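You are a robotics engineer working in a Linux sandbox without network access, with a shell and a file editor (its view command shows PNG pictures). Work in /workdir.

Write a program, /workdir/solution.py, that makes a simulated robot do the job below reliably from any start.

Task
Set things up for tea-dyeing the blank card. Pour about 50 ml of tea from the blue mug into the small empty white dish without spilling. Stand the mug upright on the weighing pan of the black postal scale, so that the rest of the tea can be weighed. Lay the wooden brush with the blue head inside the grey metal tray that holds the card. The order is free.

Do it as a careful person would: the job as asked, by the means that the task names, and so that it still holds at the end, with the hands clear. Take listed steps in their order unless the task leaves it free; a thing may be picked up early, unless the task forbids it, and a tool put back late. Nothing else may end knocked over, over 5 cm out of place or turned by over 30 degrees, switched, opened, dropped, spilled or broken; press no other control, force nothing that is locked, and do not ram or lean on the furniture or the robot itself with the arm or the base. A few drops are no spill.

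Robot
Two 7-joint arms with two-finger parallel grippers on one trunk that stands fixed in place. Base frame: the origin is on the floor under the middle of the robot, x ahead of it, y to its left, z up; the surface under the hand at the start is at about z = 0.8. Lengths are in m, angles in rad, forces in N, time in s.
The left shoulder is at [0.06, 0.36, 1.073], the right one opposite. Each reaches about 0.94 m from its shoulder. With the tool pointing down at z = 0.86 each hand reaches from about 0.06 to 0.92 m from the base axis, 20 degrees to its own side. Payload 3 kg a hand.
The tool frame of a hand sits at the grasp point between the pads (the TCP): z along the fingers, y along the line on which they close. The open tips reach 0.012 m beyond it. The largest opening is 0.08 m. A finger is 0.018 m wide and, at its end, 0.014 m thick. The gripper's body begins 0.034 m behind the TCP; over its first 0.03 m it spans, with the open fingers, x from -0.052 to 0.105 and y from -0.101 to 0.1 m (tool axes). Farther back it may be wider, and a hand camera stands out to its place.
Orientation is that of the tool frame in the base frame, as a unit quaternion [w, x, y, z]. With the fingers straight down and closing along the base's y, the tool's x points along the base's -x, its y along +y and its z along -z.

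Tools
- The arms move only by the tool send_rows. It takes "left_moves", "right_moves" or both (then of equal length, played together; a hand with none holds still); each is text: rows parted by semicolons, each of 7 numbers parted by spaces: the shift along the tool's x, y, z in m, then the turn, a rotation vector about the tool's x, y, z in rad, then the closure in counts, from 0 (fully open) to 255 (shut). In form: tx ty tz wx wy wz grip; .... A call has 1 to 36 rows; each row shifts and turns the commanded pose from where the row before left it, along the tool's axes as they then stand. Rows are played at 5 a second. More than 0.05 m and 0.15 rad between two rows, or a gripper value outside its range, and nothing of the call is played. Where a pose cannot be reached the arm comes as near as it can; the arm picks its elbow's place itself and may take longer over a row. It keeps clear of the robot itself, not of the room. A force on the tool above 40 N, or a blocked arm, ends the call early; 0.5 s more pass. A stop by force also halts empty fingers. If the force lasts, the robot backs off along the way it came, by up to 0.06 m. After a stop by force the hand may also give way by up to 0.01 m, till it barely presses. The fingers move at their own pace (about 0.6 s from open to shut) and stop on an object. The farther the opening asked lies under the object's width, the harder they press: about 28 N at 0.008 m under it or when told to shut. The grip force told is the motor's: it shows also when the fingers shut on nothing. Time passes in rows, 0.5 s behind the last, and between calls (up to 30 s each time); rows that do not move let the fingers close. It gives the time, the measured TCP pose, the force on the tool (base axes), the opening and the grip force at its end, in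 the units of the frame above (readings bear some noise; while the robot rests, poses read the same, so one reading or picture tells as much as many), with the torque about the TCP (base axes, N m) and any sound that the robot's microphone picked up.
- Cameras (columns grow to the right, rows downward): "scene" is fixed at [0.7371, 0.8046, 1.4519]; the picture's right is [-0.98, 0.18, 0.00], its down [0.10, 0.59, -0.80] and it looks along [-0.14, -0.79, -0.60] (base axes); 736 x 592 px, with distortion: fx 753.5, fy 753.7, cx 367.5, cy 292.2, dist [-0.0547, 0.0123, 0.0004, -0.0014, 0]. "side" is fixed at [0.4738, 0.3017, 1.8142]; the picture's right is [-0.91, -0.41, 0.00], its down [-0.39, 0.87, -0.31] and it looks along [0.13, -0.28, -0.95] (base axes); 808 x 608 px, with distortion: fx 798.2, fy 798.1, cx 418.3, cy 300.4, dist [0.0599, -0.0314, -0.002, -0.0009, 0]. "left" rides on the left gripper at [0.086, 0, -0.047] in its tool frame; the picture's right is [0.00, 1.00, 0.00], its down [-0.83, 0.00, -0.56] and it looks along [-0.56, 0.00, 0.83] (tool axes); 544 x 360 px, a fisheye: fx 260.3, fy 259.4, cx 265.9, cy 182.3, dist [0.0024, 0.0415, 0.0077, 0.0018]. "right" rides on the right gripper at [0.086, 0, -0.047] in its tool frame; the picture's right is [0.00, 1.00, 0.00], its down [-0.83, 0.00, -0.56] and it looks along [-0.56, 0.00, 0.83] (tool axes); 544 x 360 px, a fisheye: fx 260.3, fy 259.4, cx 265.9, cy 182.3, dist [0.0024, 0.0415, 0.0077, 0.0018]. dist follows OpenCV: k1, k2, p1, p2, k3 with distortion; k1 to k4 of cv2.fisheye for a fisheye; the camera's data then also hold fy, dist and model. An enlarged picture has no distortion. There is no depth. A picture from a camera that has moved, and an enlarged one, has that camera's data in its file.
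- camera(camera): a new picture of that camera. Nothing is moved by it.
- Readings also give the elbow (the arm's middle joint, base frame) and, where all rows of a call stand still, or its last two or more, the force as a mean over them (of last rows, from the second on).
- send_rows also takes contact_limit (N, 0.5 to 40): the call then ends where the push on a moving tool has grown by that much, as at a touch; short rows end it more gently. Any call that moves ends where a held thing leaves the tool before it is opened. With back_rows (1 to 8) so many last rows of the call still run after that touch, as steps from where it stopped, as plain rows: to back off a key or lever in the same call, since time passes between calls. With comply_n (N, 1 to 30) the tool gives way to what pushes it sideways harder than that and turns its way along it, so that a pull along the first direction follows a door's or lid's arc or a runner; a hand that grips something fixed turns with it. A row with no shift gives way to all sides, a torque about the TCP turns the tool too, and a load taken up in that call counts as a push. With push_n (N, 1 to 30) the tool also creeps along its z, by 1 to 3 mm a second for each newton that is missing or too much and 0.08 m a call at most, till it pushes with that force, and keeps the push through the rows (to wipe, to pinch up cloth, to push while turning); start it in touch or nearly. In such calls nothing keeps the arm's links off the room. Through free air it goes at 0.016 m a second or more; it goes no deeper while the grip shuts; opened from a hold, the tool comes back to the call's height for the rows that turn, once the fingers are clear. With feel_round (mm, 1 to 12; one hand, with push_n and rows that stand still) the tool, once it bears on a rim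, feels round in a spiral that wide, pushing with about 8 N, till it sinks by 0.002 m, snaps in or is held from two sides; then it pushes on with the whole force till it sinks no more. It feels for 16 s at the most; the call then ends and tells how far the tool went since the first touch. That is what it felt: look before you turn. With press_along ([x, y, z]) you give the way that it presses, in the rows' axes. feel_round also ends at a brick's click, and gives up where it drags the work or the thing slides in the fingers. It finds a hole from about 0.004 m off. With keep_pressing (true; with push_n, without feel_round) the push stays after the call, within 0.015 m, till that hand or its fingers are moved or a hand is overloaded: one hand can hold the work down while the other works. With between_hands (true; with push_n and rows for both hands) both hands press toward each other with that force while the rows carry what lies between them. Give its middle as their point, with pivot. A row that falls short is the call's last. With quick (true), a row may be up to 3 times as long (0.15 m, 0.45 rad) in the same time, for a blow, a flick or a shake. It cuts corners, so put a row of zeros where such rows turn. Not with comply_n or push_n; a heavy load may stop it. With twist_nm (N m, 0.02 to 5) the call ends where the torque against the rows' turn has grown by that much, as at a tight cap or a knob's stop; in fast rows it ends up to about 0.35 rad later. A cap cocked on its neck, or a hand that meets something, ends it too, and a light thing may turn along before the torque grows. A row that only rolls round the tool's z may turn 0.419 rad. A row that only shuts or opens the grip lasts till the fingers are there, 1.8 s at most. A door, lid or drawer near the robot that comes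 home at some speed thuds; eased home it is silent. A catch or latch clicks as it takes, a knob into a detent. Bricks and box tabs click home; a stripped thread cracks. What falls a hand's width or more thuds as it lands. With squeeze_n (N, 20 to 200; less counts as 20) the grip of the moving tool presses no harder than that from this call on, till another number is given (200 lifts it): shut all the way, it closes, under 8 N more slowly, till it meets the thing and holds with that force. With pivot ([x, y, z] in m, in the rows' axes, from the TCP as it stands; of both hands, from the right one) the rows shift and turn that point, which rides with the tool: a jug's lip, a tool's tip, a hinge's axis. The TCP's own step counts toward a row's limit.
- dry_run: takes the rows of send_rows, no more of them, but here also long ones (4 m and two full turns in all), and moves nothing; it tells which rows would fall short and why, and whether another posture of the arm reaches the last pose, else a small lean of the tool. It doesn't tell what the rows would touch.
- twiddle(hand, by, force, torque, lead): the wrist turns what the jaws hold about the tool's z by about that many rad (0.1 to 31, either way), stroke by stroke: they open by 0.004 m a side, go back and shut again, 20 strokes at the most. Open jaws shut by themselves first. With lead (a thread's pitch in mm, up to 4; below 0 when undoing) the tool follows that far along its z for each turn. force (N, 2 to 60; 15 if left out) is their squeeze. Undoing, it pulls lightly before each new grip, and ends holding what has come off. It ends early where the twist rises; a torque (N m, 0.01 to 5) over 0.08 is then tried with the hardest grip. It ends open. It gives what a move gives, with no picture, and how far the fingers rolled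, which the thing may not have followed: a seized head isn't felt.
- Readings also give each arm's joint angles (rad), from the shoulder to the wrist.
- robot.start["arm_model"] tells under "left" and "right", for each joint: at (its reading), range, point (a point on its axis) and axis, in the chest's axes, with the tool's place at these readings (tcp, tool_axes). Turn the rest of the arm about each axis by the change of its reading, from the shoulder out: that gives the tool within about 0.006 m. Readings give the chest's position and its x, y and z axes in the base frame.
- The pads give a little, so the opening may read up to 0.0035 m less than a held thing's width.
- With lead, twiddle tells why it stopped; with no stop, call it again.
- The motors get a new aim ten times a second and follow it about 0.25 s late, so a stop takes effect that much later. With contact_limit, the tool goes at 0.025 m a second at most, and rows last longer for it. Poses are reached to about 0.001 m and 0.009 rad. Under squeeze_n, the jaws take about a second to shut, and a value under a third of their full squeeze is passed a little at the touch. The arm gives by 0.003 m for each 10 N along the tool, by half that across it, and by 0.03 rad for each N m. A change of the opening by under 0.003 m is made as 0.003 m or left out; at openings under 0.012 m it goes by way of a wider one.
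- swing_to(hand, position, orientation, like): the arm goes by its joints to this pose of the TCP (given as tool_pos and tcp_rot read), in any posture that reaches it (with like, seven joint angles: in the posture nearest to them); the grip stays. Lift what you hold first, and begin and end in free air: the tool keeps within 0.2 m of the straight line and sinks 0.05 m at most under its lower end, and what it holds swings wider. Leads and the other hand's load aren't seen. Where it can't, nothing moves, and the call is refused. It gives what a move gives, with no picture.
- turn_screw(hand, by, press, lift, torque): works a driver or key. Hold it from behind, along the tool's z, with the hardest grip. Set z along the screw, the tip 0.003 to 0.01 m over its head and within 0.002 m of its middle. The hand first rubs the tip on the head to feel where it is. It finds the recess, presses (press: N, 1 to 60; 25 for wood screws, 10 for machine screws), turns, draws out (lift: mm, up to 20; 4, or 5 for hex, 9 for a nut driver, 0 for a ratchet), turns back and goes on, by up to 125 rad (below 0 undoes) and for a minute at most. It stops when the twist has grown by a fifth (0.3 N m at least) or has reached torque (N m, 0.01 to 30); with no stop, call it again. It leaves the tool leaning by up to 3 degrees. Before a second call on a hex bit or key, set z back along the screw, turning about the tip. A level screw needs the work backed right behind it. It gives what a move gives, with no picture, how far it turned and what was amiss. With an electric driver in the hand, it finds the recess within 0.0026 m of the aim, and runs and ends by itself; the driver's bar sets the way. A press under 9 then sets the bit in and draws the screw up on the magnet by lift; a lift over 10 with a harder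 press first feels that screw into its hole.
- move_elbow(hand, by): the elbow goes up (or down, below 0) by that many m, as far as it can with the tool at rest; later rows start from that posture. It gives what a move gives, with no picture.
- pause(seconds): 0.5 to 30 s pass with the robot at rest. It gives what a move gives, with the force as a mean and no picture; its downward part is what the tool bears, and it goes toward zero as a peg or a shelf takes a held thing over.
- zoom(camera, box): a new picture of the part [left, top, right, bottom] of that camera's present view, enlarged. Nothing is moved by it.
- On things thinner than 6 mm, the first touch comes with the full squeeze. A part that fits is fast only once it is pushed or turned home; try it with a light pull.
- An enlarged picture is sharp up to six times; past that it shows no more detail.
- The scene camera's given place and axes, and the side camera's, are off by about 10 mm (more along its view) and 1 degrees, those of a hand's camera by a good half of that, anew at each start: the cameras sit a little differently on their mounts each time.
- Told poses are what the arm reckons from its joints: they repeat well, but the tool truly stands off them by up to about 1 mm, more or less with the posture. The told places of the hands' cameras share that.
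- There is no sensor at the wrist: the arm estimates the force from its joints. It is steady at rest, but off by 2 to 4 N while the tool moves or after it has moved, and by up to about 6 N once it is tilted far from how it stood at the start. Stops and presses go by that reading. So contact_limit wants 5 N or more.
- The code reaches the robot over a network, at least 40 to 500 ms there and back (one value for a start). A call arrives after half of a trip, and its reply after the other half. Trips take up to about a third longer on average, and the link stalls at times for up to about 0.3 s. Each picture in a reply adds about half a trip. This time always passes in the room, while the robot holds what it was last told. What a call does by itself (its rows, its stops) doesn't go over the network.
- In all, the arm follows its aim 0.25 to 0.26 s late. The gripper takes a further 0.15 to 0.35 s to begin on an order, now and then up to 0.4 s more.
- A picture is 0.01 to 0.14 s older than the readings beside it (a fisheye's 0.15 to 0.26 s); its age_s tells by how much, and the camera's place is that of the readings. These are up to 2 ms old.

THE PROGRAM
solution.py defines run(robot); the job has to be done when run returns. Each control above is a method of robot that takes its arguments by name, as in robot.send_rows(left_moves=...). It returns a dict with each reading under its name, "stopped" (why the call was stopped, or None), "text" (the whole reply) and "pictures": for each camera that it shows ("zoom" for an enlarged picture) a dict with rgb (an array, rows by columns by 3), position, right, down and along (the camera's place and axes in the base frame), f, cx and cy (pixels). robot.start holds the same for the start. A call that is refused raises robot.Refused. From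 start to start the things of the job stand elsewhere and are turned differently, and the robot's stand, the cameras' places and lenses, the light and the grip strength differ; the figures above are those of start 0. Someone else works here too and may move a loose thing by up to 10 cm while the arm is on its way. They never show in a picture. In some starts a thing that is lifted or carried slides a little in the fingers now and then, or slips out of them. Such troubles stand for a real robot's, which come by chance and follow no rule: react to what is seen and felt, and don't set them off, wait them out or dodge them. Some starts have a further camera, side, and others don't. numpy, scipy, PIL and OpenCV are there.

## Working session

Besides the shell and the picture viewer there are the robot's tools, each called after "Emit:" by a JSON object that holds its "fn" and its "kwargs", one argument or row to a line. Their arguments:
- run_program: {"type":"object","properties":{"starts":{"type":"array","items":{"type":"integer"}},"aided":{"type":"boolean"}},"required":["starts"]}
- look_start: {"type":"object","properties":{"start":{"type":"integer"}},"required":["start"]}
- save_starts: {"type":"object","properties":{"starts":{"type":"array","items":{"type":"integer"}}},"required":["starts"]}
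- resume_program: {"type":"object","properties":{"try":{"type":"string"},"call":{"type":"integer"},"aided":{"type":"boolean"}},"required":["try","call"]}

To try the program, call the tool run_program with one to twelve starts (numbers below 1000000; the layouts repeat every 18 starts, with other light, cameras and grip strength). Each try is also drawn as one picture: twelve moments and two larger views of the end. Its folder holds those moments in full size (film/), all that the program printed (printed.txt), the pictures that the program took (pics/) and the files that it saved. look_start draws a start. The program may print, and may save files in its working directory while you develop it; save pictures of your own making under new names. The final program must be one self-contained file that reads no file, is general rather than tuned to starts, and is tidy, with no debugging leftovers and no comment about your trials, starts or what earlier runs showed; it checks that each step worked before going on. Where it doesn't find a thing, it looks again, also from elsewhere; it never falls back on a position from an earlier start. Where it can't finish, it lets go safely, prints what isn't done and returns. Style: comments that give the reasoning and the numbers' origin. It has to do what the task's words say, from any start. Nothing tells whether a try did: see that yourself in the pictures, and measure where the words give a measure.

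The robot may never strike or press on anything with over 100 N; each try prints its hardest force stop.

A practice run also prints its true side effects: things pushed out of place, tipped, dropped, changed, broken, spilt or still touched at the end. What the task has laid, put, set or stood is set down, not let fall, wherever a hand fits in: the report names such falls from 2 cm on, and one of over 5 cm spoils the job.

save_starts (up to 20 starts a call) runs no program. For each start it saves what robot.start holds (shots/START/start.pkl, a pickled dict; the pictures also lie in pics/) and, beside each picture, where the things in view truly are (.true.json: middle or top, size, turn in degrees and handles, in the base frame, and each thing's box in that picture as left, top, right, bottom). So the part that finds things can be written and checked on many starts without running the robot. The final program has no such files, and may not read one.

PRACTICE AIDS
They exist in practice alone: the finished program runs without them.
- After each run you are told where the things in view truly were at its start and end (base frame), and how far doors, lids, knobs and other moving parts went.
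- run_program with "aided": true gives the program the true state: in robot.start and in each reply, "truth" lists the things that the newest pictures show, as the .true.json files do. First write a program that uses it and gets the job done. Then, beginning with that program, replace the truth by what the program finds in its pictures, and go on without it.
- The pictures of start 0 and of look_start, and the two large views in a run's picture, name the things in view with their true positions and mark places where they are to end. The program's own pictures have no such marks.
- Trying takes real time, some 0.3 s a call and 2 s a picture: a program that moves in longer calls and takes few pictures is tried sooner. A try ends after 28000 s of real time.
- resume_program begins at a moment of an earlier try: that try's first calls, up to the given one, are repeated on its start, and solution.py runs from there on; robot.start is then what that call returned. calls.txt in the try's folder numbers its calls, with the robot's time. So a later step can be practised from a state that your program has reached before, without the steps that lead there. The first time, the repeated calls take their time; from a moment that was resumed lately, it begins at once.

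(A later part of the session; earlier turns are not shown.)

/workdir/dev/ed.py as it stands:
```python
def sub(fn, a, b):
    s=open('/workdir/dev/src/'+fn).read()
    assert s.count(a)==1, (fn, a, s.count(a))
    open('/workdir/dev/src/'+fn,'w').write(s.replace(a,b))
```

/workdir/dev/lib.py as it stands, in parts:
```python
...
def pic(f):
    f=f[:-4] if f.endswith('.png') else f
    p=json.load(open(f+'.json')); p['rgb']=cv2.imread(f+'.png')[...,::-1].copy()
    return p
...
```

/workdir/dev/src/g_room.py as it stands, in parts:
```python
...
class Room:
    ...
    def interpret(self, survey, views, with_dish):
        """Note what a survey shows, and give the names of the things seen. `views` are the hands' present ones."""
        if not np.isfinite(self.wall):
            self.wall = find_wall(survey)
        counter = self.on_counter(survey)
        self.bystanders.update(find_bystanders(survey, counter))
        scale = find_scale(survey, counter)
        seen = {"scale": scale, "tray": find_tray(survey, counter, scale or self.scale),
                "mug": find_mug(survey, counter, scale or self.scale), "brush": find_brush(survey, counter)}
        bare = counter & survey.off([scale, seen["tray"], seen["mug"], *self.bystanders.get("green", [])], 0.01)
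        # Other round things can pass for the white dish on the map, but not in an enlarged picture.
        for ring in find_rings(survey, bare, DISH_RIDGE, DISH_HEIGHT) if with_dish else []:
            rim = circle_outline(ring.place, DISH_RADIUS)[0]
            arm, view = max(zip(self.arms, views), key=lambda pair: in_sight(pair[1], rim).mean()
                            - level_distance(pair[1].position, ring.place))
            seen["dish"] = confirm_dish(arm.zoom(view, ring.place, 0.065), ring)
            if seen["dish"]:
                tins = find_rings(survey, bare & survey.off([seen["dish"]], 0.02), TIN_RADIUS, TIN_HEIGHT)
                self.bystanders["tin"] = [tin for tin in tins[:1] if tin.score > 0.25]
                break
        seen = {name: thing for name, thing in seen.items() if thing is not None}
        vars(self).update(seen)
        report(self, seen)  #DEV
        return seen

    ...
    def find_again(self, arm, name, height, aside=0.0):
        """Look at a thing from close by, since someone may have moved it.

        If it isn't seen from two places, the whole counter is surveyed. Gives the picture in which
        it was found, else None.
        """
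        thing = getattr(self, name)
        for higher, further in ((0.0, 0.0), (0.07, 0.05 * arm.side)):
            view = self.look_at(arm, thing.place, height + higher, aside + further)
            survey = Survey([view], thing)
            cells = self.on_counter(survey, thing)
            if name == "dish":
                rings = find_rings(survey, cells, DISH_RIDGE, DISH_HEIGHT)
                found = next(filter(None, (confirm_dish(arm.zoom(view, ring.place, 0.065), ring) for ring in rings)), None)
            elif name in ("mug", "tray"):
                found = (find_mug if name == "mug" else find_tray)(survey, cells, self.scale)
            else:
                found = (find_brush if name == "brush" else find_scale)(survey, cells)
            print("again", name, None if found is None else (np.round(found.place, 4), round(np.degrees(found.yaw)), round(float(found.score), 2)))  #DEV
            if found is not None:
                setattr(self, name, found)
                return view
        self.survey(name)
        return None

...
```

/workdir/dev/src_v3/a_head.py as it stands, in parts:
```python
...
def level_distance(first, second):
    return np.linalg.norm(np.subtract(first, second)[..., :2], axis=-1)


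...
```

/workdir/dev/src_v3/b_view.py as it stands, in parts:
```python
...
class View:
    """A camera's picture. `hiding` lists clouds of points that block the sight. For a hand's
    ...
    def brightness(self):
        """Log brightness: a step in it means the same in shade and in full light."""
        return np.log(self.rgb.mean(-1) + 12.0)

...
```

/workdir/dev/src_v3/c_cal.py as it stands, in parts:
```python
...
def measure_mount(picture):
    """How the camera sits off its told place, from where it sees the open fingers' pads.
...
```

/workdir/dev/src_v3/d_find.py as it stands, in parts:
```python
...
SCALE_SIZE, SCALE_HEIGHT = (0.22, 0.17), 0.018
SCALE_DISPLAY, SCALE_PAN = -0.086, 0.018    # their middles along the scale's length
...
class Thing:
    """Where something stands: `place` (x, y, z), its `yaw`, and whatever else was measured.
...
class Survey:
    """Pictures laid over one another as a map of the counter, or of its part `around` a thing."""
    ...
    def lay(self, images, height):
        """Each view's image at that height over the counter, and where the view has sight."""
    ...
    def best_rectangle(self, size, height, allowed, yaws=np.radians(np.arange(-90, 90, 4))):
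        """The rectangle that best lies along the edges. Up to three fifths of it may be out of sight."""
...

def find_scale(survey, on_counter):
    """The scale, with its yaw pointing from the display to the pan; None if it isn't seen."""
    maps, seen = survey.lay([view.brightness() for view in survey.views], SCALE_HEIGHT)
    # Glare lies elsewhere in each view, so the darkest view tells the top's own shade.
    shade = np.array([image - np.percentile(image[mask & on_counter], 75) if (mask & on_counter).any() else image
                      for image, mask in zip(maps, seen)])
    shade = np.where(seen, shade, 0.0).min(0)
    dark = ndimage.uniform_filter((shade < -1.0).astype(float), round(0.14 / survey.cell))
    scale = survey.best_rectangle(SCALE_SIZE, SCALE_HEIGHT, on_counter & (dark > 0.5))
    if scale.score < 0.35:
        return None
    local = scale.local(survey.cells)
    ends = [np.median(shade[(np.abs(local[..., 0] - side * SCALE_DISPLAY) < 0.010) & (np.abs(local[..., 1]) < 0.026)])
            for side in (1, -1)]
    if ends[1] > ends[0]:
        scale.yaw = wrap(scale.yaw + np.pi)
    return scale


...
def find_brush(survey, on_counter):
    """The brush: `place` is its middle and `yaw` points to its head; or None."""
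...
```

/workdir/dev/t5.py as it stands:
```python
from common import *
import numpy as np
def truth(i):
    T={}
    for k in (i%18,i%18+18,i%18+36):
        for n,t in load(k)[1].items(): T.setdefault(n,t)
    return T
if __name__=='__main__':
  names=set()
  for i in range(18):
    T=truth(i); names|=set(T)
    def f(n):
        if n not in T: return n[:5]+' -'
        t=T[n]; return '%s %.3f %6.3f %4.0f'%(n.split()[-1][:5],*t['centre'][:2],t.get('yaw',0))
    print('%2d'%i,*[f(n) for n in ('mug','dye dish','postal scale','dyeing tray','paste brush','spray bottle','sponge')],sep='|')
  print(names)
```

View /workdir/dev/m.png

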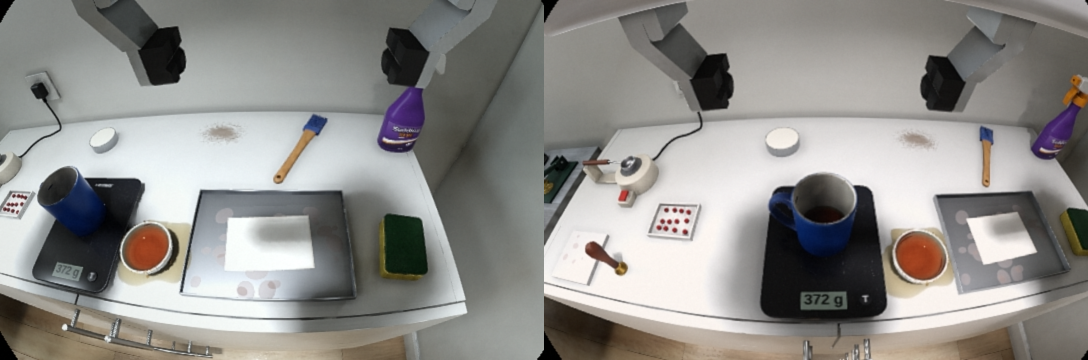

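```bash
cd /workdir/dev && cat > t17.py <<'EOF'
from lib import *
from t5 import truth
from multiprocessing import Pool
def pairs(R):
    V={}
    for h in ('left','right'):
        fs=sorted(glob.glob(R+'/pics/*%s.png'%h))
        m=max([measure_mount(pic(f)) for f in fs[:2]],key=lambda x:x[1])[0]
        V[h]=[View(pic(f),(),m,0.08) for f in (fs[0],fs[1],fs[-1])]
    return {'first':[V['left'][1],V['right'][1],V['left'][0],V['right'][0]],'two':[V['left'][1],V['right'][1]],'last':[V['left'][2],V['right'][2]]}
def one(R):
    st=int(R.split('start')[1]); T=truth(st); c=np.array(T['postal scale']['centre']); out=[]
    wall=T['sponge']['centre'][0]+0.34
    try: PP=pairs(R)
    except Exception as e: return []
    for k,vs in PP.items():
        survey=Survey(vs); on_counter=(survey.cells[...,0]<wall+0.004)&(survey.cells[...,0]>wall-0.45)
        maps, seen = survey.lay([view.brightness() for view in survey.views], SCALE_HEIGHT)
        shade = np.array([image - np.percentile(image[mask & on_counter], 75) if (mask & on_counter).any() else image for image, mask in zip(maps, seen)])
        shade = np.where(seen, shade, 0.0).min(0)
        dark = ndimage.uniform_filter((shade < -1.0).astype(float), round(0.14 / survey.cell))
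        d=level_distance(survey.cells,c)
        t=survey.best_rectangle(SCALE_SIZE,SCALE_HEIGHT,d<0.012,np.radians([-4,0,4]))
        f=survey.best_rectangle(SCALE_SIZE,SCALE_HEIGHT,on_counter&(d>0.14)&(dark>0.5)) if (on_counter&(d>0.14)&(dark>0.5)).any() else None
        local=t.local(survey.cells)
        ends = [np.median(shade[(np.abs(local[..., 0] - side * SCALE_DISPLAY) < 0.010) & (np.abs(local[..., 1]) < 0.026)]) for side in (1, -1)]
        out.append((R[14:],k,dark[d<0.003].mean(),dark[on_counter].max(),dark[on_counter&(d>0.14)].max(),t.score,f.score if f else 0,ends[0]-ends[1]))
    return out
if __name__=='__main__':
  with Pool(8) as p: A=sum(p.map(one,sorted(glob.glob('/workdir/runs/02[56]_*')+glob.glob('/workdir/runs/03*'))),[])
  pickle.dump(A,open('t17.pkl','wb'))
  for k in ('first','two','last'):
    X=np.array([a[2:] for a in A if a[1]==k],float); P(k,len(X)); P(np.round(np.percentile(X,[0,5,50,95,100],axis=0),2))
  for a in A:
    if a[6]>a[5]-0.15 or a[2]<0.75 or a[7]<0.5: P(a[:2],np.round(a[2:],2))
EOF
time python3 t17.py; rm -f log.txt
```

```text
first 44
[[1.   1.   0.76 0.66 0.23 0.7 ]
 [1.   1.   0.87 0.74 0.23 0.81]
 [1.   1.   0.99 0.84 0.33 1.18]
 [1.   1.   1.   0.87 0.47 1.82]
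 [1.   1.   1.   0.89 0.53 1.96]]
two 44
[[1.   1.   0.64 0.7  0.23 0.53]
 [1.   1.   0.85 0.73 0.25 0.58]
 [1.   1.   0.96 0.84 0.38 1.01]
 [1.   1.   1.   0.88 0.55 1.88]
 [1.   1.   1.   0.89 0.56 1.95]]
last 44
[[0.99 0.99 0.7  0.54 0.25 0.3 ]
 [1.   1.   0.77 0.57 0.27 0.3 ]
 [1.   1.   0.97 0.67 0.38 0.73]
 [1.   1.   1.   0.73 0.56 1.49]
 [1.   1.   1.   0.81 0.57 1.84]]
('026_start3611', 'last') [1.   1.   1.   0.63 0.4  0.32]
('026_start3614', 'last') [1.   1.   1.   0.67 0.55 0.79]
('026_start3616', 'last') [1.   1.   0.98 0.7  0.37 0.36]
('030_start5400', 'last') [0.99 0.99 0.99 0.72 0.33 0.3 ]
('030_start5403', 'last') [1.   1.   1.   0.69 0.42 0.3 ]
('030_start5406', 'last') [1.   1.   0.97 0.69 0.57 0.55]
('031_start5411', 'last') [1.   1.   0.99 0.68 0.43 0.3 ]
('031_start5416', 'last') [1.   1.   0.95 0.66 0.3  0.43]
('032_start17', 'two') [1.   1.   1.   0.7  0.55 0.92]
('032_start17', 'last') [1.   1.   0.99 0.56 0.56 0.72]
('032_start6', 'last') [1.   1.   1.   0.65 0.56 0.85]
('032_start9', 'last') [1.   1.   0.97 0.7  0.46 0.36]
real	2m53.345s
user	5m38.144s
sys	0m4.488s
```

```bash
cd /workdir/dev && cat > t18.py <<'EOF'
from t17 import *
import common
def stats(vs,c,wall,around=None):
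    survey=Survey(vs,around); on_counter=(survey.cells[...,0]<wall+0.004)&(survey.cells[...,0]>wall-0.45)
    maps, seen = survey.lay([view.brightness() for view in survey.views], SCALE_HEIGHT)
    shade = np.array([image - np.percentile(image[mask & on_counter], 75) if (mask & on_counter).any() else image for image, mask in zip(maps, seen)])
    shade = np.where(seen, shade, 0.0).min(0)
    dark = ndimage.uniform_filter((shade < -1.0).astype(float), round(0.14 / survey.cell))
    d=level_distance(survey.cells,c)
    t=survey.best_rectangle(SCALE_SIZE,SCALE_HEIGHT,d<0.012,np.radians([-4,0,4]))
    o=[dark[d<0.003].mean(),t.score]
    al=on_counter&(d>0.14)&(dark>0.8)
    f=survey.best_rectangle(SCALE_SIZE,SCALE_HEIGHT,al) if al.any() else None
    return o+([f.score,*f.place[:2]] if f else [0,0,0])
def one(R):
    st=int(R.split('start')[1]); T=truth(st); c=np.array(T['postal scale']['centre']); out=[]
    wall=T['sponge']['centre'][0]+0.34
    PP=pairs(R)
    out.append((R[14:],'last',*stats(PP['last'],c,wall)))
    out.append((R[14:],'single',*stats(PP['last'][:1],c,wall,Thing(c))))
    return out
with Pool(8) as p: A=sum(p.map(one,sorted(glob.glob('/workdir/runs/03*'))+['/workdir/runs/026_start3614']),[])
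for k in ('last','single'):
    X=np.array([a[2:5] for a in A if a[1]==k],float); P(k,len(X)); P(np.round(np.percentile(X,[0,5,50,95,100],axis=0),2))
for a in A:
    if a[4]>a[3]-0.22 or a[2]<0.9: P(a[:2],np.round(a[2:],2))
EOF
time OMP_NUM_THREADS=1 python3 t18.py; rm -f log.txt
```

```text
last 27
[[0.99 0.54 0.  ]
 [0.99 0.56 0.06]
 [1.   0.67 0.28]
 [1.   0.72 0.36]
 [1.   0.81 0.39]]
single 27
[[0.89 0.62 0.  ]
 [0.92 0.67 0.  ]
 [0.97 0.74 0.  ]
 [0.99 0.83 0.  ]
 [1.   0.86 0.  ]]
('031_start5413', 'single') [0.89 0.62 0.   0.   0.  ]
('032_start17', 'last') [ 1.    0.56  0.36  0.85 -0.6 ]
real	0m40.124s
user	1m15.749s
sys	0m2.656s
```

```bash
cd /workdir/dev && python3 - <<'EOF'
from ed import sub
f='d_find.py'
sub(f,'''def find_scale(survey, on_counter):
    """The scale, with its yaw pointing from the display to the pan; None if it isn't seen."""''','''def find_scale(survey, on_counter, before):
    """The scale, with its yaw pointing from the display to the pan; or None. `before` is its last sighting."""''')
sub(f,'''    dark = ndimage.uniform_filter((shade < -1.0).astype(float), round(0.14 / survey.cell))
    scale = survey.best_rectangle(SCALE_SIZE, SCALE_HEIGHT, on_counter & (dark > 0.5))
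    if scale.score < 0.35:
''','''    dark = ndimage.uniform_filter((shade < -1.0).astype(float), round(0.14 / survey.cell)) * on_counter
    scale = survey.best_rectangle(SCALE_SIZE, SCALE_HEIGHT, dark > max(0.5, dark.max() - 0.2))
    if scale.score < 0.4:
''')
sub(f,'''    if ends[1] > ends[0]:
''','''    # The display's end is the lighter one; as the mug may hide it, the last sighting counts too.
    if ends[1] > ends[0] + (0.5 * np.cos(scale.yaw - before.yaw) if before else 0.0):
''')
f='g_room.py'
sub(f,'scale = find_scale(survey, counter)','scale = find_scale(survey, counter, self.scale)')
sub(f,'''            elif name in ("mug", "tray"):
                found = (find_mug if name == "mug" else find_tray)(survey, cells, self.scale)
            else:
                found = (find_brush if name == "brush" else find_scale)(survey, cells)
''','''            elif name == "brush":
                found = find_brush(survey, cells)
            else:
                found = {"mug": find_mug, "tray": find_tray, "scale": find_scale}[name](survey, cells, self.scale)
''')
EOF
./build.sh "DEVOPT.update(record=True,display=True)"; cat src/c_cal.py
```

```text
1758 /workdir/solution.py
# ------------------------------------------------------------------ the hand's own camera

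# The camera's told axes (columns: right, down, along) and place in the tool frame.
CAMERA_AXES = np.array([[0.0, -0.8269, -0.5624], [1.0, 0.0, 0.0], [0.0, -0.5624, 0.8269]])
CAMERA_PLACE = np.array([0.0857, 0.0, -0.0478])
# The black pad of a fully open finger, as a box in the tool frame (measured in its pictures).
PAD_X, PAD_INNER, PAD_OUTER, PAD_TOP, PAD_END = 0.0092, 0.0401, 0.0485, -0.005, 0.009


def pad_outline():
    """The edges of both pads that the camera sees against something lighter."""
    x, inner, outer, top, end = PAD_X, PAD_INNER, PAD_OUTER, PAD_TOP, PAD_END
    edges = [((x, outer, top + 0.002), (x, outer, end - 0.002), (0, 1, 0)),
             ((x, inner + 0.001, end), (x, outer - 0.0015, end), (0, 0, 1)),
             ((-x, inner + 0.001, top), (-x, outer - 0.002, top), (0, 0, -1)),
             ((-x, inner, top + 0.001), (-x, inner, top + 0.005), (0, -1, 0)),
             ((0.003 - x, outer, top), (x - 0.003, outer, top), (0, 1, 0))]
    rows = [np.array([point, unit(np.subtract(last, first)), outward]) * (1, side, 1)
            for side in (1, -1) for first, last, outward in edges
            for point in np.linspace(first, last, 6)]
    return tuple(np.stack(rows, 1))


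def measure_mount(picture):
    """How the camera sits off its told place, from where it sees the open fingers' pads.

    The told place is off by up to 15 mm. Tied to the pads, whatever lies near the fingers is
    measured to about a millimetre. Gives the mount and the share of the pads' edges found.
    """
    view = View({**picture, "position": np.zeros(3), "right": (1, 0, 0), "down": (0, 1, 0),
                 "along": (0, 0, 1)})
    points, tangents, outward = pad_outline()

    def model(mount):
        axes = CAMERA_AXES @ turn(mount[3:])
        return (points - CAMERA_PLACE - CAMERA_AXES @ mount[:3]) @ axes, tangents @ axes, outward @ axes

    image = cv2.GaussianBlur(view.brightness(), (0, 0), 0.7)
    across, along = np.arange(-0.012, 0.0121, 0.001), np.arange(-0.020, 0.0201, 0.002)
    shifts = np.stack(np.meshgrid(across, across, along), -1).reshape(-1, 3)
    normals = outline_in_picture(view, model(np.zeros(6)))[1]
    pixels = view.pixels(model(np.zeros(6))[0] - shifts[:, None])
    step = sample(image, pixels + 2.5 * normals) - sample(image, pixels - 2.5 * normals)
    start = np.r_[shifts[np.clip(step, -0.5, 0.7).mean(1).argmax()], np.zeros(3)]
    mount, on_edge = fit_outline(view, image, model, start, [0.005] * 6, (4, 2, 2), 0.05)
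    return mount, on_edge.mean()


def in_sight(view, points):
    """Which points a camera sees, past its own hand and whatever else hides them."""
    pixels = view.pixels(points)
    seen = view.shows(pixels)
    if view.hiding:
        seen &= sample(cv2.dilate(view.shadow(view.hiding), np.ones((9, 9))), pixels) < 0.5
    if view.opening is None:
        return seen
    sight = unit((np.asarray(points) - view.position) @ view.axes)
    in_tool = sight @ CAMERA_AXES.T
    # Where the line of sight crosses the plane of the fingers.
    crossing = CAMERA_PLACE + in_tool * (CAMERA_PLACE[0] / np.maximum(-in_tool[..., :1], 1e-6))
    y, z = np.abs(crossing[..., 1]), crossing[..., 2]
    hidden = (z < -0.022) | ((z < 0.020) & (y > view.opening / 2 - 0.012) & (y < view.opening / 2 + 0.045))
    return seen & (sight[..., 2] > 0.38) & ~hidden
```

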